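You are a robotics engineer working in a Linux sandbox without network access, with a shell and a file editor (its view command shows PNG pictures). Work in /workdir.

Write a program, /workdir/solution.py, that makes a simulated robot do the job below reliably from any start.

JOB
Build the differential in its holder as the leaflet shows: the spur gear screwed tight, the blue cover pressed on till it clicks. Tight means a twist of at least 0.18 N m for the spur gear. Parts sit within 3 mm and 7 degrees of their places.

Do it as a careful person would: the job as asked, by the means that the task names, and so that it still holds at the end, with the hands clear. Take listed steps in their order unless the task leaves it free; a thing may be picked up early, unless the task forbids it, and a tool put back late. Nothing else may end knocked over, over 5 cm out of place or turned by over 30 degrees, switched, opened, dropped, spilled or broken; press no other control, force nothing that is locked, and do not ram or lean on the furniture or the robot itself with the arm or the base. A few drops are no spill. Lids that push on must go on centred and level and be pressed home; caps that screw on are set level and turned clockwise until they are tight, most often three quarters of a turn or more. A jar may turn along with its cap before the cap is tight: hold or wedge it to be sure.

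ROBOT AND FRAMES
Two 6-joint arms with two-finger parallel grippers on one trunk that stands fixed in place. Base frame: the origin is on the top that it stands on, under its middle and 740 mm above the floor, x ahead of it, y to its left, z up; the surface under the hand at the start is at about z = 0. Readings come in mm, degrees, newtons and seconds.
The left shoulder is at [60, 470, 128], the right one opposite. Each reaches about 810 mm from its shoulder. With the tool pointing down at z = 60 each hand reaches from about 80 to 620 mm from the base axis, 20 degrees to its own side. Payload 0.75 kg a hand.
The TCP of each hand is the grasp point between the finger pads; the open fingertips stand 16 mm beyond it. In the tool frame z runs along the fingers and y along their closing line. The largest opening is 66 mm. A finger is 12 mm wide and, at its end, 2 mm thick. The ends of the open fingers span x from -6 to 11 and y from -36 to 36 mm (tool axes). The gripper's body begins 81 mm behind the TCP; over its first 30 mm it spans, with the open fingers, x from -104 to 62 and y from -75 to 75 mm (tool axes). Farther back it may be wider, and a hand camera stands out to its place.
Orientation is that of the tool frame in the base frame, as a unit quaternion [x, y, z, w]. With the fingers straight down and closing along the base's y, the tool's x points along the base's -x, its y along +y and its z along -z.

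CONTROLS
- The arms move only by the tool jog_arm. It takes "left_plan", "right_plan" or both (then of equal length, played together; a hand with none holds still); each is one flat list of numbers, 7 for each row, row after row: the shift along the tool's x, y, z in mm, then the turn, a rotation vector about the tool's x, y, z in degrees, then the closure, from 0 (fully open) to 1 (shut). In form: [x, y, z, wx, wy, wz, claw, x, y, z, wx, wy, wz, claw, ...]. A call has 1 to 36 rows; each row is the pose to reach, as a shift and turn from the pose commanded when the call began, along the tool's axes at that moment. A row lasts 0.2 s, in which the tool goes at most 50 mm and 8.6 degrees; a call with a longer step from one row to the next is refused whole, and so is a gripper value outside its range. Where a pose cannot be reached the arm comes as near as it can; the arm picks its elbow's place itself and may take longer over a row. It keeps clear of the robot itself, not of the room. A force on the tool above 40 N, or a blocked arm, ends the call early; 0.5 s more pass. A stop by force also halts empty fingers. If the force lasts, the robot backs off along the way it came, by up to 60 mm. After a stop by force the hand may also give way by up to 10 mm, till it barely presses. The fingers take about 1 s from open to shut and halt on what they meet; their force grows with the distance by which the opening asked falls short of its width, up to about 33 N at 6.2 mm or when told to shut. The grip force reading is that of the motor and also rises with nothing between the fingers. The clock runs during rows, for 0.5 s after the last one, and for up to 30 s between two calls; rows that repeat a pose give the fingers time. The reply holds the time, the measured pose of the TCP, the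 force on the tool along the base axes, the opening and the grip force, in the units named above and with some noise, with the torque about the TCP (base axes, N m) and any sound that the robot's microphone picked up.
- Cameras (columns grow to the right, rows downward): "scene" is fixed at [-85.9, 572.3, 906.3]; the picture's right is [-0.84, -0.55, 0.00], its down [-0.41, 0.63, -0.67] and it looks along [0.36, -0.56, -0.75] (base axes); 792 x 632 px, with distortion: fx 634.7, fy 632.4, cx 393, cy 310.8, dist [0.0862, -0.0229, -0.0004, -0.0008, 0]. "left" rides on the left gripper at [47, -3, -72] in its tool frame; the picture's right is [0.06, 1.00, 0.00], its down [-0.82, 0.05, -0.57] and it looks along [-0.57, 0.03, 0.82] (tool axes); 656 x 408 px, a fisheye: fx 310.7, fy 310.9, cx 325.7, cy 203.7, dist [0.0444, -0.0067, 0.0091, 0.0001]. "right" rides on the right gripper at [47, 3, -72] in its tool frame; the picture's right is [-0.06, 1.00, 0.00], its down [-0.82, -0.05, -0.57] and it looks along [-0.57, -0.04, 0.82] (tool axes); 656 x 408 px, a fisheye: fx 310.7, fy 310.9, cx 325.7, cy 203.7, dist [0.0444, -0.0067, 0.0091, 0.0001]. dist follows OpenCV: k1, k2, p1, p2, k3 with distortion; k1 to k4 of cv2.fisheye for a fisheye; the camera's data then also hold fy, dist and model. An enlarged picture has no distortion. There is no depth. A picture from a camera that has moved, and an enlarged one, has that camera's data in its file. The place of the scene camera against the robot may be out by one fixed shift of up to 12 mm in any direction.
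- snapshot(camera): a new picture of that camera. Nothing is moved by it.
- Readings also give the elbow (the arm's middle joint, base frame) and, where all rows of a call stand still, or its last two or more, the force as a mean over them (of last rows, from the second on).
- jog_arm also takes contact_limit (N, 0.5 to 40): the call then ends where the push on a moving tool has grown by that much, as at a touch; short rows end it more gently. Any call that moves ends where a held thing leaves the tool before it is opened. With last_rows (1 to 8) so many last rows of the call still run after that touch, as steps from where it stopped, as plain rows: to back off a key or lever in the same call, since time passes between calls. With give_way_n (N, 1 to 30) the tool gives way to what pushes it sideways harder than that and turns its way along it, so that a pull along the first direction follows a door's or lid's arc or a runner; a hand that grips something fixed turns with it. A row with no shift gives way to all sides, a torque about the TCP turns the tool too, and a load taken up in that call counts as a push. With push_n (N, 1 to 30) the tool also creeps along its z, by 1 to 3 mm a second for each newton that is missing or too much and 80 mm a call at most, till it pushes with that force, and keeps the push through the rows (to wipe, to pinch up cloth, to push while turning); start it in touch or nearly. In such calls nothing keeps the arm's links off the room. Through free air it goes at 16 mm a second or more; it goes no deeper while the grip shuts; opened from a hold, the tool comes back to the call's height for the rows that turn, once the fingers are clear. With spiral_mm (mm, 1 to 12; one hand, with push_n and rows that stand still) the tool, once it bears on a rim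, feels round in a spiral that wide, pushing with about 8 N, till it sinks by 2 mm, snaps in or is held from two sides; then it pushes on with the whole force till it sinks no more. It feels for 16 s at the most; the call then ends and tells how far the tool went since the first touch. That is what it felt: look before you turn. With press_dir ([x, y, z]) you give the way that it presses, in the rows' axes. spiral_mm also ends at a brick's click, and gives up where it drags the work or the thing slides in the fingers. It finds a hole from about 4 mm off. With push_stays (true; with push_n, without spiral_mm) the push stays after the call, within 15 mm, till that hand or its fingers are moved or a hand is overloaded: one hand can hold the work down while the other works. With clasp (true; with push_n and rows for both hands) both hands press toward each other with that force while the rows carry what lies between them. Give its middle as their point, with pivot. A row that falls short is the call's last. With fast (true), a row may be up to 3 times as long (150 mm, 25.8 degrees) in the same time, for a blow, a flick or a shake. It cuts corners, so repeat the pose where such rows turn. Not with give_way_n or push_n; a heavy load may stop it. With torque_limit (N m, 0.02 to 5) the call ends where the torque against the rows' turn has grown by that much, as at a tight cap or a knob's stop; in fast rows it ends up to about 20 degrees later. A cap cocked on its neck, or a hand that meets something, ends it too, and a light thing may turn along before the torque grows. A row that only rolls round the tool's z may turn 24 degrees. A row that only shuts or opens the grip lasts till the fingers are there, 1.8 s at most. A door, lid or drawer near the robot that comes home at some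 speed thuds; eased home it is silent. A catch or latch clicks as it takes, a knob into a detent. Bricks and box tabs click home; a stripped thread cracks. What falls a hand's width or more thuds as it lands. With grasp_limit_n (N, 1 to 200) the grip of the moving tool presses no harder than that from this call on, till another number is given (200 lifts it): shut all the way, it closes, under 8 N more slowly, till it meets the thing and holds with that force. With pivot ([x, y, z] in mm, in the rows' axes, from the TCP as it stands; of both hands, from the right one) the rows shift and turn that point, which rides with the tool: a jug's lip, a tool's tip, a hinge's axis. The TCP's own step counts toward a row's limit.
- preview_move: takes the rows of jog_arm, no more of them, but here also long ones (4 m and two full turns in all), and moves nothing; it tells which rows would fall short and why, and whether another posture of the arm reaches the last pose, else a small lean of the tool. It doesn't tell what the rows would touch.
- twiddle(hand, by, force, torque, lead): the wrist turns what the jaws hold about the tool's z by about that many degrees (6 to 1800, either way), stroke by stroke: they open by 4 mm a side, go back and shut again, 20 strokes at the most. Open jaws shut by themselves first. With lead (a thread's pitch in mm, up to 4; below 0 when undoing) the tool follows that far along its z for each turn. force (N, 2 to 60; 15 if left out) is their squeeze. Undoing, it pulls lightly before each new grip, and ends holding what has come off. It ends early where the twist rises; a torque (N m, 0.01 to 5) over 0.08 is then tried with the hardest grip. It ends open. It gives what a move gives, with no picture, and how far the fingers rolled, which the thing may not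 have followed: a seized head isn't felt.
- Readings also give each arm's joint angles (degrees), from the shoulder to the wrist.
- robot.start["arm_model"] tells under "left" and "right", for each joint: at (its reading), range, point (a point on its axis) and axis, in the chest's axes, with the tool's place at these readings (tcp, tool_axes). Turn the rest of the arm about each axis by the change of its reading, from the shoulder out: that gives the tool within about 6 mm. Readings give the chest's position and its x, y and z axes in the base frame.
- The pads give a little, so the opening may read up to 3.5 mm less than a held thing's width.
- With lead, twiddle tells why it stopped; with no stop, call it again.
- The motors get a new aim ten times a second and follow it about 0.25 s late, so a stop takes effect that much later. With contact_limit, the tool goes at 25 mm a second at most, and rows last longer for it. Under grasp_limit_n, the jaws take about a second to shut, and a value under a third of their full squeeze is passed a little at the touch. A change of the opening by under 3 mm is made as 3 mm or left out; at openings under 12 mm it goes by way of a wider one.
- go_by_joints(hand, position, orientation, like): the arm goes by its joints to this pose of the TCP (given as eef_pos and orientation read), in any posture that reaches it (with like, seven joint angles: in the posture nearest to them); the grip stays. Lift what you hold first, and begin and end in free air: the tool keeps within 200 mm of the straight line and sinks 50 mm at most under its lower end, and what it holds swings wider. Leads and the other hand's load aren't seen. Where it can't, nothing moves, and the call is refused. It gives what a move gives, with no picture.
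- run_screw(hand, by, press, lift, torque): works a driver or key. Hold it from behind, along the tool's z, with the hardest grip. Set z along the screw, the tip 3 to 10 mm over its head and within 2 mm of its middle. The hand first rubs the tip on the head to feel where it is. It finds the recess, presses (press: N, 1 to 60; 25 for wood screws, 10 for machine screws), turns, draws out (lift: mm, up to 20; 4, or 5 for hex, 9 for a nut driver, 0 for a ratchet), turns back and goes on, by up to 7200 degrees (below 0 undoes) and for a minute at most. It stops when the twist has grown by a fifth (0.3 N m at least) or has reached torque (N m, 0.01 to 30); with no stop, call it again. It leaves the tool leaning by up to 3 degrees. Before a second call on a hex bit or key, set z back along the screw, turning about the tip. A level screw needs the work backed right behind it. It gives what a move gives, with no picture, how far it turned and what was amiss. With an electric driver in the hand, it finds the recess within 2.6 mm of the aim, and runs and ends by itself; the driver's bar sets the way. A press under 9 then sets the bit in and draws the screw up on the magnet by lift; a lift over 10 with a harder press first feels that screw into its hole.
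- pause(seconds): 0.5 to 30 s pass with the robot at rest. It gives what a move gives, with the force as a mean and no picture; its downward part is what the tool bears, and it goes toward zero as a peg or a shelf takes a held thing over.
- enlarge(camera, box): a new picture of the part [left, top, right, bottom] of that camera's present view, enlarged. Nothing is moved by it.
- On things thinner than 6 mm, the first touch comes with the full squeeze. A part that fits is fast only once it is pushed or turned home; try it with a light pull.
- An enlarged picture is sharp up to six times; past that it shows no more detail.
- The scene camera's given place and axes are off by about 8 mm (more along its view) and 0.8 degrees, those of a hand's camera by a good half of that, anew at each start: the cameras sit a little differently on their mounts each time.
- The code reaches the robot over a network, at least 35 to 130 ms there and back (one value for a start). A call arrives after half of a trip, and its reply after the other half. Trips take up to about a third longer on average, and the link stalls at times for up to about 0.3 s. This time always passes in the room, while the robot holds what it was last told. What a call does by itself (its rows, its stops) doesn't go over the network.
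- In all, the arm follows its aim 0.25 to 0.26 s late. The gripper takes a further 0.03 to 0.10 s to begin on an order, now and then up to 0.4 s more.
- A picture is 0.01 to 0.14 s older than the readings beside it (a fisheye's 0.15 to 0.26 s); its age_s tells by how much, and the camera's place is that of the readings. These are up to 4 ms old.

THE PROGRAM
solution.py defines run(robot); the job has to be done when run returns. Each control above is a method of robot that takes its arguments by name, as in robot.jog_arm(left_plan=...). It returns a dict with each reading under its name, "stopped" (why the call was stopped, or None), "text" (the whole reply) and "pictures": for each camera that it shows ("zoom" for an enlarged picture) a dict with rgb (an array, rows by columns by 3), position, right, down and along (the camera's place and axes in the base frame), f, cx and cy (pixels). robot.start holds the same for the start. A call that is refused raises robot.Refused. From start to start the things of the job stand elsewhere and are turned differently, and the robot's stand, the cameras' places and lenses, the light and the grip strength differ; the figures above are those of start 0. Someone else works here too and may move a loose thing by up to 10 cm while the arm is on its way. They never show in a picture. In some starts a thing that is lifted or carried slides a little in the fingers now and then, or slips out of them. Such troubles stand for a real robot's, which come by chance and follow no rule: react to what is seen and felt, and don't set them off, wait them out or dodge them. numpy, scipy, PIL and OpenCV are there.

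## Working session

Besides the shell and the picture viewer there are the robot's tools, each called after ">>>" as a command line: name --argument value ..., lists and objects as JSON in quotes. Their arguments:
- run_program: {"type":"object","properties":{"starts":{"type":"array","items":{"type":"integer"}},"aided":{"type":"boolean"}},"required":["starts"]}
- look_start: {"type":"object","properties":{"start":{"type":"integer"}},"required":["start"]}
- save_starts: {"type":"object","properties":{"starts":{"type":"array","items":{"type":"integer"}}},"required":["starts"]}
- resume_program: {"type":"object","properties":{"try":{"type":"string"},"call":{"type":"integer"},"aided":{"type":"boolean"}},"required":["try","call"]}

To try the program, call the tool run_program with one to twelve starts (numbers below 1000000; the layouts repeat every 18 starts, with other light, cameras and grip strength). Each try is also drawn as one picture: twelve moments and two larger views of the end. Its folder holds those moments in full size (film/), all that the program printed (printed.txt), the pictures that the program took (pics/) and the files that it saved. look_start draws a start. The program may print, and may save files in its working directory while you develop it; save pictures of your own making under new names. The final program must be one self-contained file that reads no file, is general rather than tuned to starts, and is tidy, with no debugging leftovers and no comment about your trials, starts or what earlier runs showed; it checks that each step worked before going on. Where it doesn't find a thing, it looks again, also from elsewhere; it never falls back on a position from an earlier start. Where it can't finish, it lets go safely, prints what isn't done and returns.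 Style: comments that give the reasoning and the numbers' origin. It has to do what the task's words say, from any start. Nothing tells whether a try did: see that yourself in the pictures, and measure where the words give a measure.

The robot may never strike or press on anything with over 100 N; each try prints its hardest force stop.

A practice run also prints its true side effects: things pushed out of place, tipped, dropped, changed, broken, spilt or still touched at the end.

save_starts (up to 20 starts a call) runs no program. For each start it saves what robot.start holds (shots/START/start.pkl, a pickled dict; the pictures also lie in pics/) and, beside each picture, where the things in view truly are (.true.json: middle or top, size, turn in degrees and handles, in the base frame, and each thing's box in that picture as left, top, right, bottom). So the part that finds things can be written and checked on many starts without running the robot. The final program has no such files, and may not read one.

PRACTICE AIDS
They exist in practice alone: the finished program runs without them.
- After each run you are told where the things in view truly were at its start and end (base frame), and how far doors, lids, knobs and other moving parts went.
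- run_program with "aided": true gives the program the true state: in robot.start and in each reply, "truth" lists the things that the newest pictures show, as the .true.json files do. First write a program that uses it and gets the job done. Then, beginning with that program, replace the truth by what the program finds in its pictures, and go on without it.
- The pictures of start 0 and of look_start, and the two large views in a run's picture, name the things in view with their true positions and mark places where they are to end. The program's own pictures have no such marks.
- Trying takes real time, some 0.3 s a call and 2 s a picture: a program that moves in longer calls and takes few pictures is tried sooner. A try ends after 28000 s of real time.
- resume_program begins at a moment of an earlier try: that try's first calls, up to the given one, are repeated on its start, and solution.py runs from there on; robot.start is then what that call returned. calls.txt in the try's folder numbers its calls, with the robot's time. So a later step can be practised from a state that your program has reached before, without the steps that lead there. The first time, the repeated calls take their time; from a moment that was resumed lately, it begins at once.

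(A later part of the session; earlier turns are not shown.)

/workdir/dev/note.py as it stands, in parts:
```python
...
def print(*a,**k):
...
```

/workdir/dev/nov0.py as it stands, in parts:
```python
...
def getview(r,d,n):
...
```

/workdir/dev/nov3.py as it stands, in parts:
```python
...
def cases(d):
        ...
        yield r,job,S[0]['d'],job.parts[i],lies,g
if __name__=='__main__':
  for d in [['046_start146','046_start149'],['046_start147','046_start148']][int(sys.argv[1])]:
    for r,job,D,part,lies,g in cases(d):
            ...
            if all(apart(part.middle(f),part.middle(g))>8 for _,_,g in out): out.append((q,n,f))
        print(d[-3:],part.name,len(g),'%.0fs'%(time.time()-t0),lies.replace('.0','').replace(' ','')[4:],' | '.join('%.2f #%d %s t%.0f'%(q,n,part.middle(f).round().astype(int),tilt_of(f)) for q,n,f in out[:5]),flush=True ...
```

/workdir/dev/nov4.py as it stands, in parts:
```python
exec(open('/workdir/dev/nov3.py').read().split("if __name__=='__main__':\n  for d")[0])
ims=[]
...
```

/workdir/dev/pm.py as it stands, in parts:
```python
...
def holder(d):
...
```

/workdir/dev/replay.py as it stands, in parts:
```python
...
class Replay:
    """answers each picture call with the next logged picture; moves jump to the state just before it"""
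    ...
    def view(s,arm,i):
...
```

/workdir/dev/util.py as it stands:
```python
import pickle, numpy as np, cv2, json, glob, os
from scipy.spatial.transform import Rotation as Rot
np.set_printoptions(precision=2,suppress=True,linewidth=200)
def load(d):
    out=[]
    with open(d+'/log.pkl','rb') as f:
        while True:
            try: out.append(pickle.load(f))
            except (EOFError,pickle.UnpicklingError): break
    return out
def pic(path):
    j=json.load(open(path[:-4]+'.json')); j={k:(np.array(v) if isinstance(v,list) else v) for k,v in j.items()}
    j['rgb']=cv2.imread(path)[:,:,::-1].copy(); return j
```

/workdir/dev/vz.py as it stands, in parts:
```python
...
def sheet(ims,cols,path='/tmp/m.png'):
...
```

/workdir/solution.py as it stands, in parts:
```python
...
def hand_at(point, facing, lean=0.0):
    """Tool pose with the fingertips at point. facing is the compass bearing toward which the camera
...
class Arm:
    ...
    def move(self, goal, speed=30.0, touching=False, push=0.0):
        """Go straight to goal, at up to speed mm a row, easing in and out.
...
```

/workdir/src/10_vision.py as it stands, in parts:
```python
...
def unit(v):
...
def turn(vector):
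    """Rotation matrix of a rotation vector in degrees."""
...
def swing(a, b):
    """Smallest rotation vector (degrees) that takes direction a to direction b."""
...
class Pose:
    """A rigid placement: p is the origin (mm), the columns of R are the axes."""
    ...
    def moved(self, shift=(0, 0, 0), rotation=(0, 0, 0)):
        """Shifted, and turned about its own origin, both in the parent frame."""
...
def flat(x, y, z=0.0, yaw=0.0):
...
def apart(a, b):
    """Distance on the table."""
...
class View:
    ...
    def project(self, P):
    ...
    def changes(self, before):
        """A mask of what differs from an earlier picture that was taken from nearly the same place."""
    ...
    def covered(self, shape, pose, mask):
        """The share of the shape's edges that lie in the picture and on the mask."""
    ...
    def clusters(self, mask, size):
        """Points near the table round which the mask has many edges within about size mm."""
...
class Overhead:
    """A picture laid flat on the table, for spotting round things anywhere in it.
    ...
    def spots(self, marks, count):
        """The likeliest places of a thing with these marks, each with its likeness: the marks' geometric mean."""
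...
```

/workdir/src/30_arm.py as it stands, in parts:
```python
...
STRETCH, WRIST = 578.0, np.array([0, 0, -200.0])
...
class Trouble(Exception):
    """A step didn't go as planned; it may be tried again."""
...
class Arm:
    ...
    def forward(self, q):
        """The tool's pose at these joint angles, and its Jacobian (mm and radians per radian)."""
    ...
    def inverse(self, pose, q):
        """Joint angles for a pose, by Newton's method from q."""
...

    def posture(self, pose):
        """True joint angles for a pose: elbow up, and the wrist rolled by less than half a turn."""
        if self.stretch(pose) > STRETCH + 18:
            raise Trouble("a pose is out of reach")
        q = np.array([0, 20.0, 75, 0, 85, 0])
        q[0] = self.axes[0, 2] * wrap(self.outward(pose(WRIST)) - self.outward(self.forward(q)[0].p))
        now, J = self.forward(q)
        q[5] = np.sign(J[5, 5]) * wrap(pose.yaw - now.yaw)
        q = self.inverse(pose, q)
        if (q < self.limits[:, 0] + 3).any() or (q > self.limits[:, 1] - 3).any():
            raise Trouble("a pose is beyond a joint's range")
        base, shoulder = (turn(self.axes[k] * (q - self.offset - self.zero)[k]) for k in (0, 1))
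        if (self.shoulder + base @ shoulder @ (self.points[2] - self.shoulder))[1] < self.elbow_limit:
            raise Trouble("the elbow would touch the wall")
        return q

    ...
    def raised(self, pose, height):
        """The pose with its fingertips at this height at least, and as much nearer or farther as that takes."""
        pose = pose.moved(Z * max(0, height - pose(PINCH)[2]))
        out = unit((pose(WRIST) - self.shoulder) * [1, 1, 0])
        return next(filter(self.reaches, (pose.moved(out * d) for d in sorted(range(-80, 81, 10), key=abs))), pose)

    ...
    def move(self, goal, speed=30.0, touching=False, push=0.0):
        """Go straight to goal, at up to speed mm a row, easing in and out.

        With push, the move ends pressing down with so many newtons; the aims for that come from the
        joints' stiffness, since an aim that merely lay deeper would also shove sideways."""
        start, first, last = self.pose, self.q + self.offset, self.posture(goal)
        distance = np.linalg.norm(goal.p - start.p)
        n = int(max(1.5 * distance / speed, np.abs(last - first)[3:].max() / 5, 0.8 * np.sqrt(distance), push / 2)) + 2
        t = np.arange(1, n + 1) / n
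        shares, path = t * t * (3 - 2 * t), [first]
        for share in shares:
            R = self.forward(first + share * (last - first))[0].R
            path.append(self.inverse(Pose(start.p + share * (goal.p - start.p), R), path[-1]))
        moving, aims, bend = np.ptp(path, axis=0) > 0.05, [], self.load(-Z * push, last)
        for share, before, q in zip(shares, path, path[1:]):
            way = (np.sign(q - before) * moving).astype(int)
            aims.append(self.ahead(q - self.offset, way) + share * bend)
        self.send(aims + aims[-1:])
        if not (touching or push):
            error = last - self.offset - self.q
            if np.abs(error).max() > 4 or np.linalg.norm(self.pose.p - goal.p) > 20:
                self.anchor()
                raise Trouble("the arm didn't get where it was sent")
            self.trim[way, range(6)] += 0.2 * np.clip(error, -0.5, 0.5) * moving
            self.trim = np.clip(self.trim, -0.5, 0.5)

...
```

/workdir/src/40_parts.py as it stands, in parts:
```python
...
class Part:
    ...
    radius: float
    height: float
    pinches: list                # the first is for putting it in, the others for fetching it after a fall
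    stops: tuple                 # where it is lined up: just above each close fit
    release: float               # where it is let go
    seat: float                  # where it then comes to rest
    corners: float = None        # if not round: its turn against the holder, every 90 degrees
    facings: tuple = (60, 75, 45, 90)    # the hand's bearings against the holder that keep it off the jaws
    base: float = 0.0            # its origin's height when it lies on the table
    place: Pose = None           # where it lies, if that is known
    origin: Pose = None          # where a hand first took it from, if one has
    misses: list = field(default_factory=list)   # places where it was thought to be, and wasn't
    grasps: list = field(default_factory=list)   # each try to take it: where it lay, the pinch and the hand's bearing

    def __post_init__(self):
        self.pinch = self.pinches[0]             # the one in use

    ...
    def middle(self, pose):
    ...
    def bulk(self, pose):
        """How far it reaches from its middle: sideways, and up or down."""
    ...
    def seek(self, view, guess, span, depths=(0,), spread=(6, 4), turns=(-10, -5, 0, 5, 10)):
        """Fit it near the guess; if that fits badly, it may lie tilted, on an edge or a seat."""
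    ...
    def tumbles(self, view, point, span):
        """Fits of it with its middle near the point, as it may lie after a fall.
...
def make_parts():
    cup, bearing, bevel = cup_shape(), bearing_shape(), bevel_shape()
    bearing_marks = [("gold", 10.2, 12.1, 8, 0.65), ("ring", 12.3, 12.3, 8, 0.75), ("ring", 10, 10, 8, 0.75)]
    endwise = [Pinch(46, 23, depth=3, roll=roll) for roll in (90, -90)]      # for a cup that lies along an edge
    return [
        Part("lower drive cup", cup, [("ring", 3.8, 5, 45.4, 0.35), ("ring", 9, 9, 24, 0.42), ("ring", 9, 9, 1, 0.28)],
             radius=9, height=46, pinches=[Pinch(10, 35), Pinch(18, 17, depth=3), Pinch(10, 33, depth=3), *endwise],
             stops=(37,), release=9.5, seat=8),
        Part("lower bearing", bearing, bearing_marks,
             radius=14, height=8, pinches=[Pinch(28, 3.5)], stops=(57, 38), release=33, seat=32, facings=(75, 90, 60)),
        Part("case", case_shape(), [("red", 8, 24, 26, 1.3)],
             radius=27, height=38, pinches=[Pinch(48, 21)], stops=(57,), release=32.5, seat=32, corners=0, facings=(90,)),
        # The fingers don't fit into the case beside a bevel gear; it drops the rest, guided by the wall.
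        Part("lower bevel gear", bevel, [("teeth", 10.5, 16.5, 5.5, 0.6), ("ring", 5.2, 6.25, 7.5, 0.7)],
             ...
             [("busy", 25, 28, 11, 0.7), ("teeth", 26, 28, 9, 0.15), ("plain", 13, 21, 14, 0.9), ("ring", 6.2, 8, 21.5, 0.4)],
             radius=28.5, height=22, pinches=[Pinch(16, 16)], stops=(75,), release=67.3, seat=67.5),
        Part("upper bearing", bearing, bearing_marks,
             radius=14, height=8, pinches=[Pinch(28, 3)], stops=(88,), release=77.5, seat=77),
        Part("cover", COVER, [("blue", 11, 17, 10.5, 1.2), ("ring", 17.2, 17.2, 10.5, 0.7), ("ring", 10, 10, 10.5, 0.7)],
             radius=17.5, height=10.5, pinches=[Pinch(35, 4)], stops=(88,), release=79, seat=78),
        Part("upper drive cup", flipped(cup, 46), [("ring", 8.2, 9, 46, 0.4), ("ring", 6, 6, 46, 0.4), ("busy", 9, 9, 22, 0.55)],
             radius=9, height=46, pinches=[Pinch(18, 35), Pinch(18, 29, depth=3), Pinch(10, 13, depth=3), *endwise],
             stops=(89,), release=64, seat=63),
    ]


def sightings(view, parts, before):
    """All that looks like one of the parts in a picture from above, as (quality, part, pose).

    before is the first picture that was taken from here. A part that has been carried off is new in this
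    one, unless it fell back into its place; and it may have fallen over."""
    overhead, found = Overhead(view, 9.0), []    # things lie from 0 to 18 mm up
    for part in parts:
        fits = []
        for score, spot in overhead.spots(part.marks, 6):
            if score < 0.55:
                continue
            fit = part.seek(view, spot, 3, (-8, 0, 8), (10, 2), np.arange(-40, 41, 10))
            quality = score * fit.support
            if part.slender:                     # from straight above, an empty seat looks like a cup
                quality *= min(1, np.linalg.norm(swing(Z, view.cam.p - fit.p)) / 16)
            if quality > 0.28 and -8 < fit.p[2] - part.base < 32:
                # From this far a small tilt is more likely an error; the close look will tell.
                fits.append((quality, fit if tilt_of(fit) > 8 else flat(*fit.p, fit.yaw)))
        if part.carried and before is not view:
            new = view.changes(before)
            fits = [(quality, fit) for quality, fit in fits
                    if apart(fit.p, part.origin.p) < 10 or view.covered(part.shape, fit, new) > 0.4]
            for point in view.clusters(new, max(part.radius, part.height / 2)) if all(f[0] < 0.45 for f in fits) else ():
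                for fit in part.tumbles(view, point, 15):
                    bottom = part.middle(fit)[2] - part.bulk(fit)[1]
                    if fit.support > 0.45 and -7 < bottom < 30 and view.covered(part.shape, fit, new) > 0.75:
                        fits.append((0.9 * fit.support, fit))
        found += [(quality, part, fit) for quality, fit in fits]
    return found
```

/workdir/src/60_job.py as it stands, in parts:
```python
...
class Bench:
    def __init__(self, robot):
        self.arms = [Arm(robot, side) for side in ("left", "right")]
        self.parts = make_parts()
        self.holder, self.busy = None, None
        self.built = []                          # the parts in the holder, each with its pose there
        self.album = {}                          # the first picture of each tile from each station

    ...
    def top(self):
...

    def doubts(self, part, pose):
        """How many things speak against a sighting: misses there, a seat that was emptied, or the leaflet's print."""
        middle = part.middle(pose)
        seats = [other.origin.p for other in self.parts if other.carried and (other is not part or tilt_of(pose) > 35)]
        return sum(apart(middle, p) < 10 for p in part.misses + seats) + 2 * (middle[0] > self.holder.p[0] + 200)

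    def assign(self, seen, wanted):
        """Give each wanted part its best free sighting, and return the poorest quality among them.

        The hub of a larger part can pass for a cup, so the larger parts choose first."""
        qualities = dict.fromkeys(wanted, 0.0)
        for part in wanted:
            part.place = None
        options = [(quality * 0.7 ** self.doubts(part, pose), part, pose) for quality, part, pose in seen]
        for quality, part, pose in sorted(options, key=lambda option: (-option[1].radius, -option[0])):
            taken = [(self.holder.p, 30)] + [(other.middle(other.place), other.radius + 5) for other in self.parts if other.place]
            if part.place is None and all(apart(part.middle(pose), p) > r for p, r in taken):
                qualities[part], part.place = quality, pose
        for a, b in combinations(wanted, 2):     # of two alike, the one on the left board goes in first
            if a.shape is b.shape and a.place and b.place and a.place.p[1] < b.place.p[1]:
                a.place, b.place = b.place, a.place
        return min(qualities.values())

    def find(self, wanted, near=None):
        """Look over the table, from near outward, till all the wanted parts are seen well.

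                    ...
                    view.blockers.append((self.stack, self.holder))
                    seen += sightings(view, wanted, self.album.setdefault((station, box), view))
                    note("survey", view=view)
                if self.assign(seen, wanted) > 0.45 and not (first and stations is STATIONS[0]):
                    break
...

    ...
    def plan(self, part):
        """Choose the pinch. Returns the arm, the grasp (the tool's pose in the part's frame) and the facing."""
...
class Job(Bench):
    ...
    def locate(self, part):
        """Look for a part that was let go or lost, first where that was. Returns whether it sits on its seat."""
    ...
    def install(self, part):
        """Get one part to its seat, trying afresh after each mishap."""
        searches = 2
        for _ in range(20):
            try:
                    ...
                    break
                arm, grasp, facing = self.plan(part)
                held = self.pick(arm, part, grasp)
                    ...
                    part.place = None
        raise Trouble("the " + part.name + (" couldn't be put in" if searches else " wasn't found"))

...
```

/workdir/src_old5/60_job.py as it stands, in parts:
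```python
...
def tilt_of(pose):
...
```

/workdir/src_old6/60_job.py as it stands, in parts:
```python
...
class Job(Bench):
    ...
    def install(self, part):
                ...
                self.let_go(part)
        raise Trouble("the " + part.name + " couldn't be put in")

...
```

```bash
cd /workdir; cp -r src src_old9; show(){ sed -n "/DROP $2/,\$p" runs/047_start$1/out.txt | grep -E "^[0-9]+ (DROP|TROUBLE|STOPPED|STUCK|aside|FOUND|plan|RECOVERED|=====|at grasp|width|sight)|lies|^CRASH|couldn|Not " | grep -v "DROPPED\|twist\|torque" | cut -c1-140 | head -$3; }; echo == 146; show 146 seal 45; echo == 149; show 149 "upper drive" 70
```

```text
== 146
389 DROP seal ring carry [ 330. -131.   81.]
   lies [([348, -115, 17], 35, -25)]
449 FOUND 0.00 seal ring None
521 FOUND 0.00 seal ring None
583 FOUND 0.00 seal ring None
657 FOUND 0.00 seal ring None
Not finished: the seal ring wasn't found
Not put in: seal ring, spur gear, upper bearing, cover, upper drive cup
== 149
714 DROP upper drive cup carry [ 134. -224.   98.]
   lies [([225, 20, 31], 0, 48), ([113, -233, 17], 89, -60)]
755 FOUND 0.49 upper drive cup [199.7 288.1 30.5|0.0 0.0|-0.0]
756 plan upper drive cup left pinch 0 9.66 lean 0.00 slant 0.00 facing -45.00 -60.54
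759 sight upper drive cup [183.9 295.6 69.8|-9.2 -5.1|-50.5]s0.59
759 TROUBLE the upper drive cup lies otherwise than the grasp was planned for
762 plan upper drive cup left pinch 2 89.33 lean 170.00 slant 0.49 facing -61.16 None
766 sight upper drive cup [182.3 299.7 68.3|-13.5 -6.7|79.9]s0.60
766 TROUBLE the upper drive cup lies otherwise than the grasp was planned for
769 plan upper drive cup left pinch 1 90.79 lean 170.00 slant 5.08 facing -63.75 None
772 sight upper drive cup [182.1 301.3 66.9|-15.7 -6.9|79.9]s0.57
772 TROUBLE the upper drive cup lies otherwise than the grasp was planned for
775 plan upper drive cup left pinch 2 102.01 lean 160.00 slant 2.87 facing -66.13 None
778 sight upper drive cup [183.5 300.2 68.4|-13.9 -5.7|113.8]s0.64
780 sight upper drive cup [184.6 299.5 62.8|-14.9 -5.5|113.7]s0.56
781 at grasp [-0.9 0.3 0.4|0.1 -0.0|0.0] 24.20
782 width 0.00 10 22.10
782 TROUBLE the fingers didn't close on the upper drive cup
790 FOUND 0.50 upper drive cup [199.6 288.4 30.6|0.0 0.0|-0.0]
791 plan upper drive cup left pinch 0 10.14 lean 0.00 slant 0.00 facing -75.00 -60.54
794 sight upper drive cup [189.1 299.2 70.5|-12.5 -0.0|-40.5]s0.50
794 TROUBLE the upper drive cup lies otherwise than the grasp was planned for
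797 plan upper drive cup left pinch 1 90.89 lean 170.00 slant 2.54 facing -89.80 None
801 sight upper drive cup [189.9 301.8 68.2|-15.7 0.5|90.1]s0.51
803 sight upper drive cup [190.0 303.6 61.9|-19.1 0.5|90.2]s0.51
804 at grasp [-0.2 0.1 0.1|0.0 0.1|-0.0] 32.00
805 width 0.00 18 23.60
805 TROUBLE the fingers didn't close on the upper drive cup
850 FOUND 0.44 upper drive cup [201.1 288.9 29.7|0.0 0.0|-0.0]
852 plan upper drive cup left pinch 0 10.41 lean 0.00 slant 0.00 facing -15.00 -60.54
855 sight upper drive cup [180.3 286.1 29.1|-6.0 -3.8|-15.5]s0.30
855 TROUBLE the upper drive cup isn't where it was
899 FOUND 0.32 upper drive cup [200.6 288.6 29.3|0.0 0.0|-0.0]
901 plan upper drive cup left pinch 0 11.03 lean 0.00 slant 0.00 facing -105.00 -60.54
904 sight upper drive cup [192.2 296.9 18.1|-0.9 3.3|-105.0]s0.39
906 sight upper drive cup [192.5 292.3 17.3|-15.2 3.5|-105.4]s0.31
906 TROUBLE the upper drive cup isn't where it was
951 FOUND 0.42 upper drive cup [124.2 -218.6 21.2|-42.0 76.3|-37.9]s0.47
952 plan upper drive cup right pinch 0 87.07 lean 56.00 slant 36.87 facing -151.18 None
954 STOPPED stopped in row 7 (right hand): the arm was blocked (upper arm on something outside); the commanded pose is now the measured one
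955 TROUBLE stopped in row 7 (right hand): the arm was blocked (upper arm on something outside); the commanded pose is now the measured one
958 plan upper drive cup right pinch 1 94.40 lean 90.00 slant 2.87 facing 28.82 None
960 STOPPED stopped in row 6 (right hand): the arm was blocked (upper arm on something outside); the commanded pose is now the measured one
961 TROUBLE stopped in row 6 (right hand): the arm was blocked (upper arm on something outside); the commanded pose is now the measured one
964 plan upper drive cup right pinch 2 94.69 lean 90.00 slant 2.87 facing 28.82 None
966 STOPPED stopped in row 6 (right hand): the arm was blocked (upper arm on something outside); the commanded pose is now the measured one
967 TROUBLE stopped in row 6 (right hand): the arm was blocked (upper arm on something outside); the commanded pose is now the measured one
970 plan upper drive cup right pinch 0 99.07 lean 56.00 slant 36.87 facing -151.18 None
972 STOPPED stopped in row 4 (right hand): the arm was blocked (upper arm on something outside); the commanded pose is now the measured one
973 TROUBLE stopped in row 4 (right hand): the arm was blocked (upper arm on something outside); the commanded pose is now the measured one
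976 plan upper drive cup right pinch 3 99.13 lean 90.00 slant 2.87 facing -241.18 None
978 STOPPED stopped in row 4 (right hand): the arm was blocked (upper arm on something outside); the commanded pose is now the measured one
979 TROUBLE stopped in row 4 (right hand): the arm was blocked (upper arm on something outside); the commanded pose is now the measured one
982 plan upper drive cup right pinch 4 103.08 lean 90.00 slant 2.87 facing -61.18 None
984 STOPPED stopped in row 8 (right hand): the arm was blocked (upper arm on something outside); the commanded pose is now the measured one
985 TROUBLE stopped in row 8 (right hand): the arm was blocked (upper arm on something outside); the commanded pose is now the measured one
988 plan upper drive cup right pinch 1 106.40 lean 90.00 slant 2.87 facing 28.82 None
990 STOPPED stopped in row 5 (right hand): the arm was blocked (upper arm on something outside); the commanded pose is now the measured one
991 TROUBLE stopped in row 5 (right hand): the arm was blocked (upper arm on something outside); the commanded pose is now the measured one
994 plan upper drive cup right pinch 2 106.69 lean 90.00 slant 2.87 facing 28.82 None
996 STOPPED stopped in row 5 (right hand): the arm was blocked (upper arm on something outside); the commanded pose is now the measured one
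997 TROUBLE stopped in row 5 (right hand): the arm was blocked (upper arm on something outside); the commanded pose is now the measured one
1000 plan upper drive cup right pinch 0 111.07 lean 56.00 slant 36.87 facing -151.18 None
1002 STOPPED stopped in row 4 (right hand): the arm was blocked (upper arm on something outside); the commanded pose is now the measured one
1003 TROUBLE stopped in row 4 (right hand): the arm was blocked (upper arm on something outside); the commanded pose is now the measured one
1006 plan upper drive cup right pinch 3 111.13 lean 90.00 slant 2.87 facing -241.18 None
1008 STOPPED stopped in row 4 (right hand): the arm was blocked (upper arm on something outside); the commanded pose is now the measured one
1009 TROUBLE stopped in row 4 (right hand): the arm was blocked (upper arm on something outside); the commanded pose is now the measured one
1012 plan upper drive cup right pinch 4 115.08 lean 90.00 slant 2.87 facing -61.18 None
1014 STOPPED stopped in row 7 (right hand): the arm was blocked (upper arm on something outside); the commanded pose is now the measured one
```

```bash
cd /workdir; show(){ sed -n "/DROP $2/,\$p" runs/047_start$1/out.txt | grep -E "^[0-9]+ (DROP|TROUBLE|STOPPED|STUCK|aside|FOUND|plan|RECOVERED|=====)|lies|^CRASH|couldn|Not " | grep -v "DROPPED\|twist\|torque" | cut -c1-140 | head -$3; }; echo == 150; show 150 "upper drive" 30
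```

```text
== 150
729 DROP upper drive cup carry [ 252. -349.   98.]
   lies [([275, -80, 31], 0, 72), ([-54, -425, 9], 90, 4)]
776 FOUND 0.37 upper drive cup [328.0 132.6 23.4|0.0 0.0|-0.0]
777 plan upper drive cup left pinch 0 40.62 lean 18.00 slant 18.00 facing -45.00 -60.05
781 TROUBLE the upper drive cup isn't where it was
829 FOUND 0.28 upper drive cup [330.6 131.8 20.7|0.0 0.0|0.0]
831 plan upper drive cup left pinch 0 41.24 lean 18.00 slant 18.00 facing -75.00 -60.05
835 TROUBLE the upper drive cup isn't where it was
883 FOUND 0.35 upper drive cup [247.0 -437.2 55.2|14.3 6.3|0.0]s0.56
884 plan upper drive cup right pinch 2 85.38 lean 170.00 slant 5.67 facing -66.19 None
888 TROUBLE the upper drive cup lies otherwise than the grasp was planned for
892 plan upper drive cup right pinch 1 84.42 lean 170.00 slant 1.19 facing -66.20 None
897 TROUBLE the upper drive cup isn't where it was
943 FOUND 0.25 upper drive cup [248.7 -351.5 30.3|7.0 3.9|-0.0]s0.53
945 plan upper drive cup right pinch 0 10.37 lean 0.00 slant 8.01 facing -60.96 59.95
948 TROUBLE the upper drive cup lies otherwise than the grasp was planned for
951 plan upper drive cup right pinch 0 11.84 lean 0.00 slant 13.47 facing 78.75 59.95
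955 TROUBLE the upper drive cup lies otherwise than the grasp was planned for
959 plan upper drive cup right pinch 0 8.77 lean 0.00 slant 2.78 facing 48.06 59.95
963 TROUBLE the upper drive cup lies otherwise than the grasp was planned for
967 plan upper drive cup right pinch 2 87.86 lean 170.00 slant 4.56 facing 49.43 None
974 TROUBLE the fingers didn't close on the upper drive cup
1019 FOUND 0.25 upper drive cup [329.5 121.0 20.9|0.0 0.0|0.0]
1020 plan upper drive cup left pinch 0 41.23 lean 18.00 slant 18.00 facing -45.00 -60.05
1024 TROUBLE the upper drive cup isn't where it was
1072 FOUND 0.21 upper drive cup [247.2 -436.8 54.9|14.4 6.4|-130.0]s0.48
1140 FOUND 0.33 upper drive cup [267.7 120.7 15.6|0.0 0.0|0.0]
1142 plan upper drive cup left pinch 0 41.00 lean 18.00 slant 18.00 facing -60.00 -60.05
1146 TROUBLE the upper drive cup isn't where it was
1194 FOUND 0.22 upper drive cup [330.7 128.2 20.4|-7.0 -6.5|-0.0]s0.49
```

```bash
cd /workdir; python3 - <<'E'
import sys; sys.path.insert(0,'dev')
from util import *
L=load('/workdir/runs/047_start149')
for l in L:
    if 945<l[0]<968 and 'right_elbow' in l[3]: print(l[0],l[1],l[3]['right_joint angles'],l[3]['right_elbow'],l[3]['right_eef_pos'],str(l[3].get('stopped'))[:30])
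E
cat > dev/nov5.py <<'E'
exec(open('/workdir/dev/nov3.py').read().split("if __name__=='__main__':\n  for d")[0])
ims=[]
for d,name,true in [('047_start146','seal ring',(343,-117,17))]:
    for r,job,D,part,lies,g in cases(d):
        if part.name!=name: continue
        for key,(n,m) in list(g.items())[:40]:
            v,o=getview(r,D,n),getview(r,D,m); uv=v.project(np.array(true,float))
            if not ((uv>0)&(uv<v.size)).all(): continue
            v.blockers.append((job.stack,job.holder))
            new=v.changes(o); ov=Overhead(v,9.0)
            sp=[(round(float(s),2),p.p.round()) for s,p in ov.spots(part.marks,6) if apart(p.p,np.array(true))<25]
            cl=[c.round() for c in v.clusters(new,max(part.radius,part.height/2)) if apart(c,np.array(true))<45]
            tb=sorted(part.tumbles(v,np.array(true,float),15),key=lambda f:-f.support)[:1]
            print(d[-3:],n,key,sp,cl,[(ps(f),round(float(v.covered(part.shape,f,new)),2)) for f in tb])
            c=np.clip(uv.astype(int),150,v.size-150)
            ims.append(np.vstack([v.rgb[c[1]-150:c[1]+150,c[0]-150:c[0]+150],np.uint8(v.rgb*(0.3+0.7*new[...,None]))[c[1]-150:c[1]+150,c[0]-150:c[0]+150]])[:,:,::-1])
sheet(ims,6)
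E
timeout 200 python3 dev/nov5.py
```

```text
948 jog_arm [3.3, -27.1, 0.0, 108.9, 0.3, 95.5, -86.2] [-23.9, -475.1, 422.0] [282.2, -456.3, 265.9] None
953 jog_arm [3.1, -27.3, 0.0, 109.2, 0.2, 95.6, -86.2] [-25.2, -475.0, 421.9] [280.7, -457.3, 264.6] None
954 jog_arm [28.0, -33.3, 0.0, 120.5, -9.2, 93.5, -80.3] [-42.1, -524.2, 410.9] [235.6, -412.4, 228.8] stopped in row 7 (right hand):
955 go_by_joints [28.0, -33.3, 0.0, 120.2, -9.0, 93.3, -80.4] [-42.1, -524.2, 410.9] [237.1, -411.3, 230.6] None
956 jog_arm [28.0, -33.3, 0.0, 120.2, -9.0, 93.3, -80.4] [-42.1, -524.2, 410.9] [237.0, -411.4, 230.3] None
957 jog_arm [28.0, -33.3, 0.0, 120.2, -9.3, 93.3, -80.2] [-42.1, -524.2, 410.9] [237.1, -412.0, 230.5] None
959 jog_arm [28.0, -33.3, 0.0, 120.3, -9.2, 93.4, -80.2] [-42.1, -524.2, 410.9] [236.8, -412.1, 230.4] None
960 jog_arm [28.1, -33.4, 0.0, 121.7, -8.7, 93.1, -71.3] [-42.1, -524.2, 410.9] [232.7, -412.0, 222.5] stopped in row 6 (right hand):
961 go_by_joints [28.0, -33.4, 0.0, 121.7, -8.6, 93.1, -71.6] [-42.1, -524.2, 410.9] [232.7, -412.1, 222.5] None
962 jog_arm [28.0, -33.4, 0.0, 121.7, -8.7, 93.0, -71.4] [-42.1, -524.2, 410.9] [232.8, -412.1, 222.5] None
963 jog_arm [28.0, -33.4, 0.0, 121.7, -8.6, 93.0, -71.4] [-42.1, -524.2, 410.9] [232.7, -411.8, 222.5] None
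965 jog_arm [28.0, -33.4, 0.0, 121.7, -8.6, 93.0, -71.4] [-42.1, -524.2, 410.9] [232.9, -411.7, 222.6] None
966 jog_arm [28.0, -33.4, 0.0, 123.0, -8.1, 92.5, -63.2] [-42.1, -524.2, 410.9] [229.6, -411.7, 215.6] stopped in row 6 (right hand):
967 go_by_joints [28.0, -33.4, 0.0, 123.0, -8.1, 92.4, -63.0] [-42.1, -524.2, 410.9] [230.0, -411.5, 215.7] None
146 404 ((275, -60, 250), 96) [(0.77, array([ 345., -119.,    9.]))] [array([ 354., -136.,   15.]), array([ 319., -118.,   15.]), array([ 364., -115.,   15.])] [('p[ 344.07 -118.96   13.55] tilt[-24.83 -23.33] yaw -105.3 sup 0.71 n 247', 0.9)]
146 405 ((275, -60, 250), 233) [(0.21, array([ 341., -116.,    9.]))] [array([ 321., -111.,   15.]), array([ 362., -113.,   15.])] [('p[ 343.69 -118.71    9.69] tilt[21.77  0.42] yaw 50.2 sup 0.56 n 266', 0.52)]
146 408 ((275, -160, 250), 96) [(0.44, array([ 341., -113.,    9.]))] [array([ 336., -139.,   15.]), array([ 361., -111.,   15.])] [('p[ 343.57 -117.85   11.92] tilt[-24.74 -23.66] yaw 169.5 sup 0.71 n 246', 0.78)]
146 409 ((275, -160, 250), 233) [(0.53, array([ 343., -116.,    9.]))] [array([ 323., -132.,   15.]), array([ 361., -111.,   15.])] [('p[ 343.42 -117.79   12.97] tilt[-24.91 -23.04] yaw -165.7 sup 0.72 n 241', 0.96)]
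146 418 ((275, -260, 250), 96) [] [array([ 354., -124.,   15.])] [('p[ 338.11 -115.83   35.08] tilt[ 31.29 -13.97] yaw -10.8 sup 0.61 n 319', 0.26)]
146 419 ((275, -260, 250), 233) [(0.17, array([ 343., -124.,    9.]))] [array([ 327., -134.,   15.])] [('p[ 336.67 -108.42   15.13] tilt[ 28.66 -12.52] yaw 39.5 sup 0.33 n 516', 0.35)]
146 587 ((360, -110, 200), 233) [(0.57, array([ 339., -115.,    9.]))] [] [('p[ 342.98 -118.58   14.45] tilt[-25.22 -22.86] yaw -140.6 sup 0.66 n 241', 0.01)]
146 590 ((200, -110, 200), 96) [(0.5, array([ 346., -119.,    9.]))] [] [('p[ 344.81 -118.69   12.31] tilt[-24.53 -23.63] yaw 163.6 sup 0.71 n 246', 0.0)]
```

View /tmp/m.png

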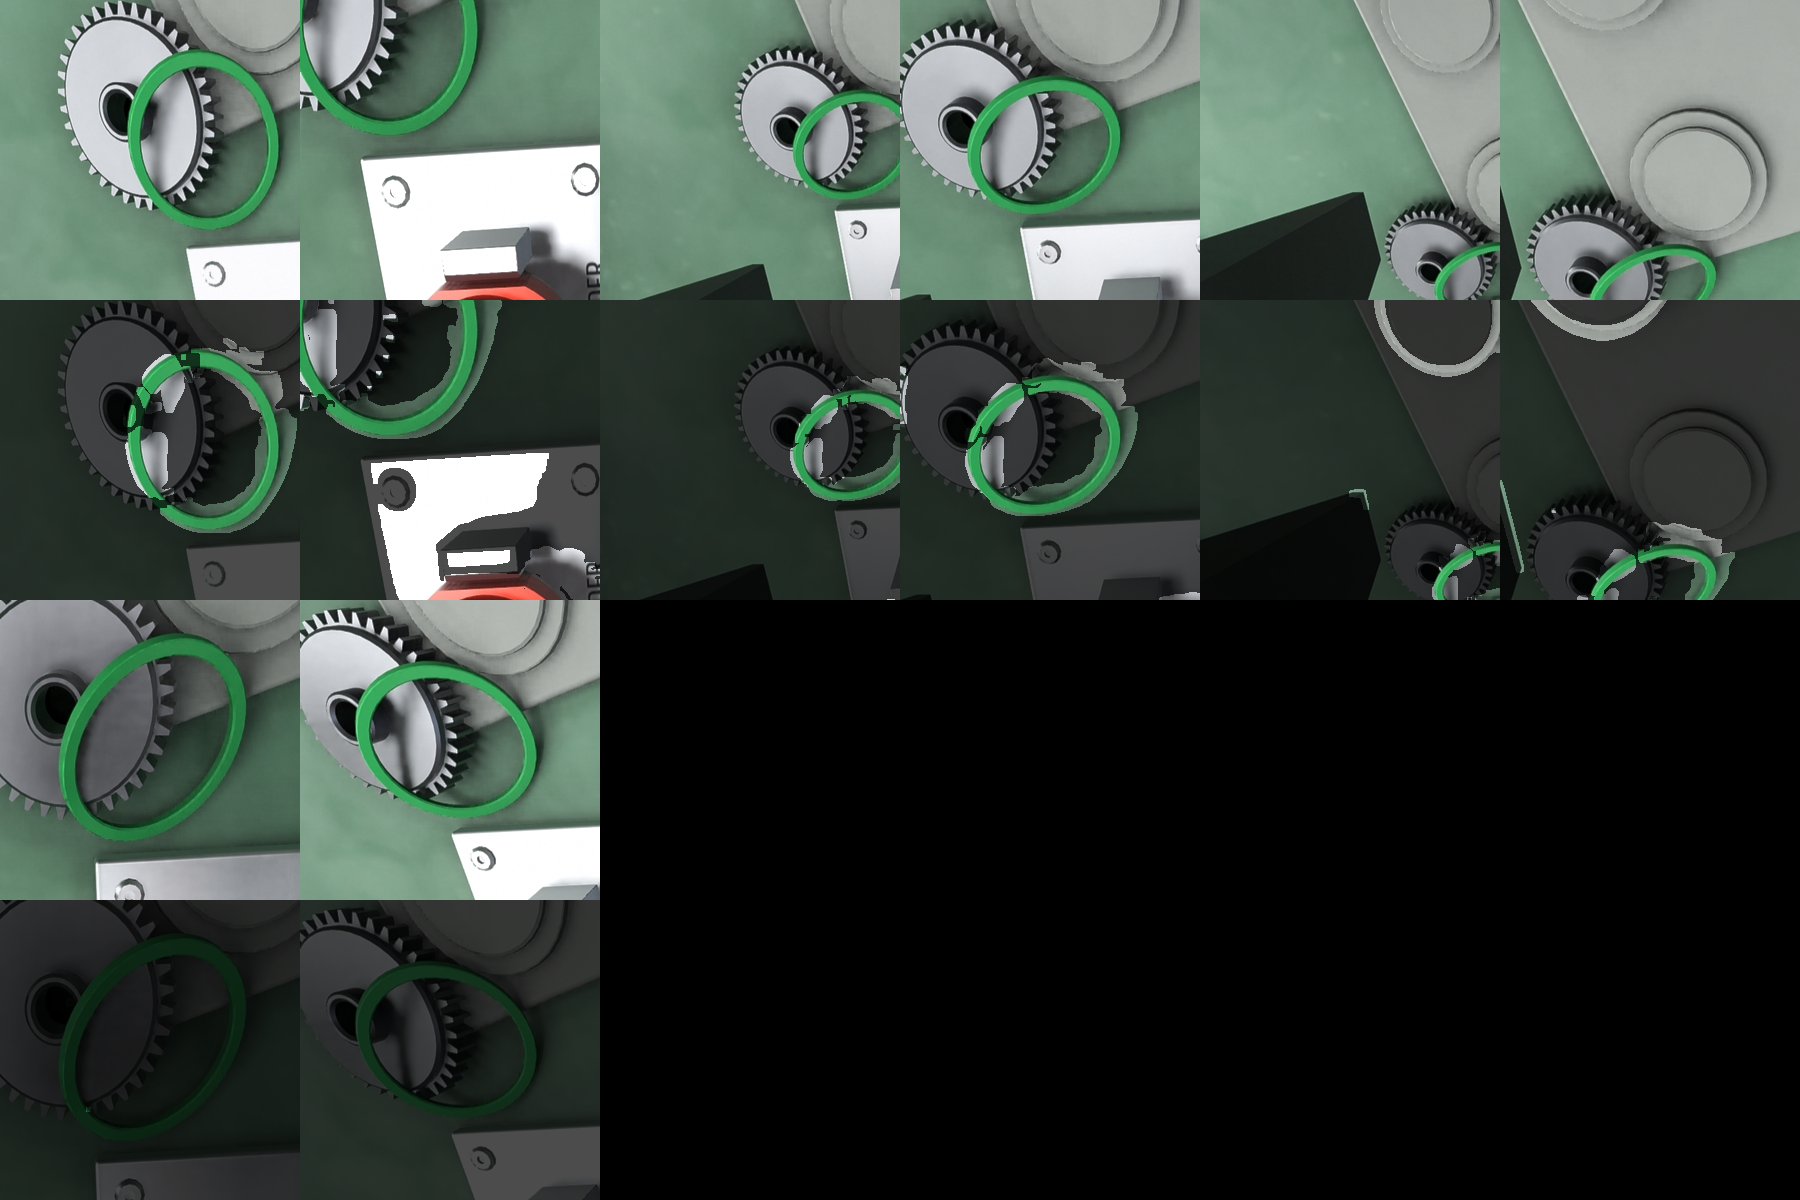

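```bash
cd /workdir; python3 - <<'E'
p='src/30_arm.py'; s=open(p).read()
s=s.replace('''        base, shoulder = (turn(self.axes[k] * (q - self.offset - self.zero)[k]) for k in (0, 1))
        if (self.shoulder + base @ shoulder @ (self.points[2] - self.shoulder))[1] < self.elbow_limit:
            raise Trouble("the elbow would touch the wall")
''','''        if self.elbow(q)[1] < self.elbow_limit:
            raise Trouble("the elbow would touch the wall")
''')
s=s.replace('''    def posture(self, pose):''','''    def elbow(self, q):
        base, shoulder = (turn(self.axes[k] * (q - self.offset - self.zero)[k]) for k in (0, 1))
        return self.shoulder + base @ shoulder @ (self.points[2] - self.shoulder)

    def farther(self, pose, by):
        """The pose shifted away from the shoulder, on the level."""
        return pose.moved(by * unit((pose(WRIST) - self.shoulder) * [1, 1, 0]))

    def posture(self, pose):''')
s=s.replace('''        out = unit((pose(WRIST) - self.shoulder) * [1, 1, 0])
        return next(filter(self.reaches, (pose.moved(out * d) for d in sorted(range(-80, 81, 10), key=abs))), pose)''',
'''        return next(filter(self.reaches, (self.farther(pose, by) for by in sorted(range(-80, 81, 10), key=abs))), pose)''')
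s=s.replace('''            R = self.forward(first + share * (last - first))[0].R
            path.append(self.inverse(Pose(start.p + share * (goal.p - start.p), R), path[-1]))
''','''            pose = Pose(start.p + share * (goal.p - start.p), self.forward(first + share * (last - first))[0].R)
            path.append(self.inverse(pose, path[-1]))
            while self.elbow(path[-1])[1] < self.elbow_limit - 4:    # a bow in the way keeps it off the wall
                pose = self.farther(pose, 3)
                path[-1] = self.inverse(pose, path[-1])
''')
open(p,'w').write(s)

p='src/40_parts.py'; s=open(p).read()
s=s.replace('''    base: float = 0.0 ''','''    top_heavy: bool = False      # whether it always falls over, unless it drops back into its seat
    base: float = 0.0 ''')
s=s.replace("stops=(89,), release=64, seat=63),","stops=(89,), release=64, seat=63, top_heavy=True),")
old=s[s.index("def sightings("):]
new='''def sightings(view, parts, before):
    """All that looks like one of the parts in a picture from above, as (quality, part, pose).

    before is an earlier picture from here, if there is one. A part that has been carried off is new in
    this one, unless it fell back into its place; and it may have fallen over."""
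    overhead, found = Overhead(view, 9.0), []    # things lie from 0 to 18 mm up
    for part in parts:
        fits = []
        for score, spot in overhead.spots(part.marks, 6):
            if score < 0.55:
                continue
            fit = part.seek(view, spot, 3, (-8, 0, 8), (10, 2), np.arange(-40, 41, 10))
            quality = score * fit.support
            if part.slender:                     # from straight above, an empty seat looks like a cup
                quality *= min(1, np.linalg.norm(swing(Z, view.cam.p - fit.p)) / 16)
            if quality > 0.28 and -8 < fit.p[2] - part.base < 32:
                # From this far a small tilt is more likely an error; the close look will tell.
                fits.append((quality, fit if tilt_of(fit) > 8 else flat(*fit.p, fit.yaw)))
        if part.carried and before:
            new = view.changes(before)
            fits = [(quality, fit) for quality, fit in fits
                    if apart(fit.p, part.origin.p) < 10 or not part.top_heavy and view.covered(part.shape, fit, new) > 0.4]
            if all(quality < 0.45 for quality, _ in fits):
                fits += [(0.9 * fit.support, fit) for fit in part.fallen(view, new)]
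        found += [(quality, part, fit) for quality, fit in fits]
    return found
'''
s=s.replace(old,new)
s=s.replace('''

TILTS = ''','''
    def fallen(self, view, new):
        """Good fits of it that lie on the table or a board, within the mask of what is new."""
        fits = [fit for point in view.clusters(new, max(self.radius, self.height / 2))
                for fit in self.tumbles(view, point, max(15, self.radius))]
        return [fit for fit in fits if fit.support > 0.45 and view.covered(self.shape, fit, new) > 0.75
                and -7 < self.middle(fit)[2] - self.bulk(fit)[1] < 30 and (tilt_of(fit) > 35 or not self.top_heavy)]


TILTS = ''')
open(p,'w').write(s)

p='src/60_job.py'; s=open(p).read()
s=s.replace('''                    seen += sightings(view, wanted, self.album.setdefault((station, box), view))
''','''                    seen += sightings(view, wanted, self.album.get((station, box)))
                    if first:
                        self.album[station, box] = view
''')
s=s.replace("self.album = {}                          # the first picture of each tile from each station","self.album = {}                          # the pictures of the first search, by station and tile")
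s=s.replace("return sum(apart(middle, p) < 10 for p in part.misses + seats)","return sum(apart(middle, p) < 12 for p in part.misses + seats)")
open(p,'w').write(s)
E
sed -n '/def tumbles/,/^TILTS/p' src/40_parts.py
cat > dev/nov6.py <<'E'
exec(open('/workdir/dev/nov3.py').read().split("if __name__=='__main__':\n  for d")[0])
for d,names in [[('047_start146',['seal ring']),('047_start149',['upper drive cup','seal ring','spur gear'])],[('047_start150',['upper drive cup']),('047_start151',['lower drive cup','case','upper drive cup'])]][int(sys.argv[1])]:
    for r,job,D,part,lies,g in cases(d):
        if part.name not in names: continue
        res=[]; t0=time.time()
        for key,(n,m) in list(g.items())[:30]:
            if key[0][2]!=250: continue
            v,o=getview(r,D,n),getview(r,D,m); v.blockers.append((job.stack,job.holder))
            res+=[(q*0.7**job.doubts(part,f),n,f) for q,_,f in sightings(v,[part],o)]
        out=[]
        for q,n,f in sorted(res,key=lambda x:-x[0]):
            if all(apart(part.middle(f),part.middle(g))>8 for _,_,g in out): out.append((q,n,f))
        print(d[-3:],part.name,len(g),'%.0fs'%(time.time()-t0),lies.replace('.0','').replace(' ','')[4:],' | '.join('%.2f #%d %s t%.0f'%(q,n,part.middle(f).round().astype(int),tilt_of(f)) for q,n,f in out[:5]),flush=True)
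E
time timeout 400 bash /tmp/go2.sh dev/nov6.py
```

```text
    def tumbles(self, view, point, span):
        """Fits of it with its middle near the point, as it may lie after a fall.

        A cup may lie any way round. A disc lands the way up that it fell, at worst leaning on something."""
        steepest = 180 if self.slender else 45
        middle, spins = self.middle(Pose()), (0,) if self.corners is None else range(0, 90, 10)
        lies = [Pose(R=turn(X * tilt)) * flat(*-middle, spin) for tilt in range(0, 181 if self.slender else 71, 10) for spin in spins]
        starts = view.sweep(self.shape, lies, steepest, point, span, 10)
        fits = [view.refine(self.shape, start, spread=(8, 10), reach=8, count=150) for start in starts]
        return [fit for fit in fits if tilt_of(fit) <= steepest and view.in_sight(self.shape, fit) > 0.7]

    def fallen(self, view, new):
        """Good fits of it that lie on the table or a board, within the mask of what is new."""
        fits = [fit for point in view.clusters(new, max(self.radius, self.height / 2))
                for fit in self.tumbles(view, point, max(15, self.radius))]
        return [fit for fit in fits if fit.support > 0.45 and view.covered(self.shape, fit, new) > 0.75
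                and -7 < self.middle(fit)[2] - self.bulk(fit)[1] < 30 and (tilt_of(fit) > 35 or not self.top_heavy)]


TILTS = [(0, 0)] + [(turn(Z * a) @ X * tilt)[:2] for tilt, n in ((15, 6), (30, 12)) for a in np.arange(n) * 360 / n]
146 seal ring 78 38s [([348,-115,17],35,-25)] 0.65 #409 [ 343 -117   14] t34
149 seal ring 3 4s [([224,-82,8],14,-108)] 0.62 #432 [212 -82   7] t14
149 spur gear 6 33s [([259,-128,24],10,-108)] 0.46 #532 [ 248 -126   24] t8
149 upper drive cup 30 239s [([225,20,31],0,48),([113,-233,17],89,-60)] 0.43 #728 [ 104 -229   20] t91 | 0.30 #753 [192 288  24] t167
150 upper drive cup 78 164s [([275,-80,31],0,72),([-54,-425,9],90,4)] 0.34 #750 [ 245 -432   37] t164
151 case 3 2s [([405,61,19],0,-105)] 0.54 #218 [400  61  19] t0
151 lower drive cup 6 12s [([257,76,9],90,-4),([326,-304,32],180,-79)] 0.48 #107 [253  76   6] t88
151 upper drive cup 6 56s [([324,20,31],0,-108),([326,-138,31],180,-63)] 0.45 #743 [ 326 -137   43] t165
real	5m14.749s
user	9m1.547s
sys	0m4.206s
```

```bash
cd /workdir; python3 - <<'E'
p='src/40_parts.py'; s=open(p).read()
s=s.replace("    top_heavy: bool = False      # whether it always falls over, unless it drops back into its seat\n","")
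s=s.replace(", top_heavy=True","")
s=s.replace("or not part.top_heavy and view.covered","or view.covered")
s=s.replace(" < 30 and (tilt_of(fit) > 35 or not self.top_heavy)]"," < 30]")
open(p,'w').write(s)
p='src/60_job.py'; s=open(p).read()
old=s[s.index("    def doubts("):s.index("    def assign(")]
new='''    def doubts(self, part, pose):
        """How much speaks against a sighting: misses there, the leaflet's print, or an emptied seat, whose
        rings can pass for a part that stands on end."""
        middle, tilt = part.middle(pose), tilt_of(pose)
        seats = [other.origin.p for other in self.parts if other.carried and (other is not part or tilt > 35)]
        return (sum(apart(middle, p) < 10 for p in part.misses) + 2 * (middle[0] > self.holder.p[0] + 200)
                + any(apart(middle, p) < 15 for p in seats) * (2 if part.slender and abs(tilt - 90) > 55 else 1))

'''
s=s.replace(old,new)
open(p,'w').write(s)
E
grep -n top_heavy src/*; python3 mkfinal.py; wc solution.py; python3 -m pyflakes solution.py; head -40 solution.py
```

```text
unused {'_', '__post_init__', '__mul__', '__call__'}
1647 lines; longest 134
 1647 10882 84717 solution.py
"""Builds the differential in its holder.

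All measuring is done with enlarged pictures from the hands' cameras, by fitting the things' edges to them.
The program first calibrates each camera against its fingers and each arm against the holder, and looks
over the table for the eleven parts. Each part is then picked up, measured in the hand together with the
holder, lined up, lowered and checked on its seat; a part that was moved or lost is looked for again.
The spur gear is screwed on by its rim till the twist says it is tight, and the cover pressed till it clicks.

Units are mm, degrees, N and N m, in the base frame unless said otherwise.
"""
from dataclasses import dataclass, field
from functools import lru_cache
from itertools import combinations, product

import cv2
import numpy as np
from scipy.optimize import least_squares
from scipy.spatial.transform import Rotation

X, Y, Z = np.eye(3)
EDGE = 0.05                              # the gradient that counts as half an edge: about thrice the grain's


def unit(v):
    v = np.asarray(v, float)
    return v / (np.linalg.norm(v, axis=-1, keepdims=True) + 1e-12)


def turn(vector):
    """Rotation matrix of a rotation vector in degrees."""
    return cv2.Rodrigues(np.radians(np.array(vector, float)))[0]


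def turn_of(R):
    """Rotation vector, in degrees, of a rotation matrix."""
    return Rotation.from_matrix(R).as_rotvec(degrees=True)


def swing(a, b):
    """Smallest rotation vector (degrees) that takes direction a to direction b."""
python3.13: No module named pyflakes
```

```bash
cd /workdir; python3 - <<'E'
p='src/60_job.py'; s=open(p).read()
old=s[s.index("        searches = 2\n"):s.index("                arm, grasp, facing = self.plan(part)")]
new='''        blanks = 0                               # searches that found nothing like it
        for _ in range(20):
            if blanks > 1 or len(part.misses) > 7:
                raise Trouble("the " + part.name + " wasn't found within reach")
            try:
                if part.place is None and self.locate(part):
                    return
                if part.place is None:
                    blanks += 1
                    continue
'''
s=s.replace(old,new)
s=s.replace('''raise Trouble("the " + part.name + (" couldn't be put in" if searches else " wasn't found"))''','''raise Trouble("the " + part.name + " couldn't be put in")''')
open(p,'w').write(s)
E
python3 mkfinal.py; cat > /tmp/undef.py <<'E'
import symtable,builtins,sys,re
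src=open('/workdir/solution.py').read(); top=symtable.symtable(src,'s','exec')
g={s.get_name() for s in top.get_symbols() if s.is_assigned() or s.is_imported() or s.is_namespace()}|set(dir(builtins))
def walk(t):
    for s in t.get_symbols():
        if s.is_global() and s.is_referenced() and s.get_name() not in g: print('UNDEFINED',t.get_name(),s.get_name())
    for c in t.get_children(): walk(c)
walk(top)
defs=set(re.findall(r'def (\w+)',src))|set(re.findall(r'\.(\w+)(?:, [\w.]+)* = ',src))|set(re.findall(r'^    (\w+): ',src,re.M))
print(sorted({a for a in re.findall(r'\b(?:arm|self|part|view|job|gear|cover)\.(\w+)',src)}-defs))
E
python3 /tmp/undef.py; cat > /tmp/t.py <<'E'
exec(open('/workdir/dev/replay.py').read())
D='/workdir/runs/047_start149'; r=Replay(D); job=Job(r); f=open(D+'/states.pkl','rb')
while True:
    k,s=pickle.load(f)
    if k==953: break
for a,(o,e,t,aim,aq,c,q,w) in zip(job.arms,s['arms']):
    a.offset,a.trim,a.aim,a.aim_q,a.claw,a.q,a.width=o,t,Pose(*aim),aq,c,q,w
job.holder=Pose(*s['holder']); a=job.arms[1]; a.elbow_limit=job.holder.p[1]-530
def send(aims,**k):
    print([round(a.elbow(q+a.offset)[1]) for q in aims]); print([round(a.forward(q)[0].p[2]) for q in aims]); a.q=aims[-1]
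a.send=send
a.move(hand_at((104,-229,115),28),speed=45,touching=True)
E
python3 /tmp/t.py
```

```text
unused {'_', '__call__', '__post_init__', '__mul__'}
1647 lines; longest 134
UNDEFINED top self
UNDEFINED top part
UNDEFINED top pose
['CELL', 'R', 'c', 'heard', 'limits', 'moment', 'side', 'sign', 'solids', 'walls']
[-475, -476, -478, -481, -484, -489, -495, -502, -510, -513, -512, -512, -512, -513, -512, -512, -512, -511, -512, -512, -511, -515, -512, -511, -511, -515, -509, -506, -506, -506]
[268, 266, 264, 261, 257, 253, 248, 243, 237, 229, 227, 220, 214, 203, 196, 189, 182, 176, 169, 163, 158, 155, 147, 143, 140, 139, 138, 137, 136, 136]
```

```bash
cd /workdir; cp solution.py data/final_048.py; rm -rf src_old10; cp -r src src_old10
```

```text
(no output)
```

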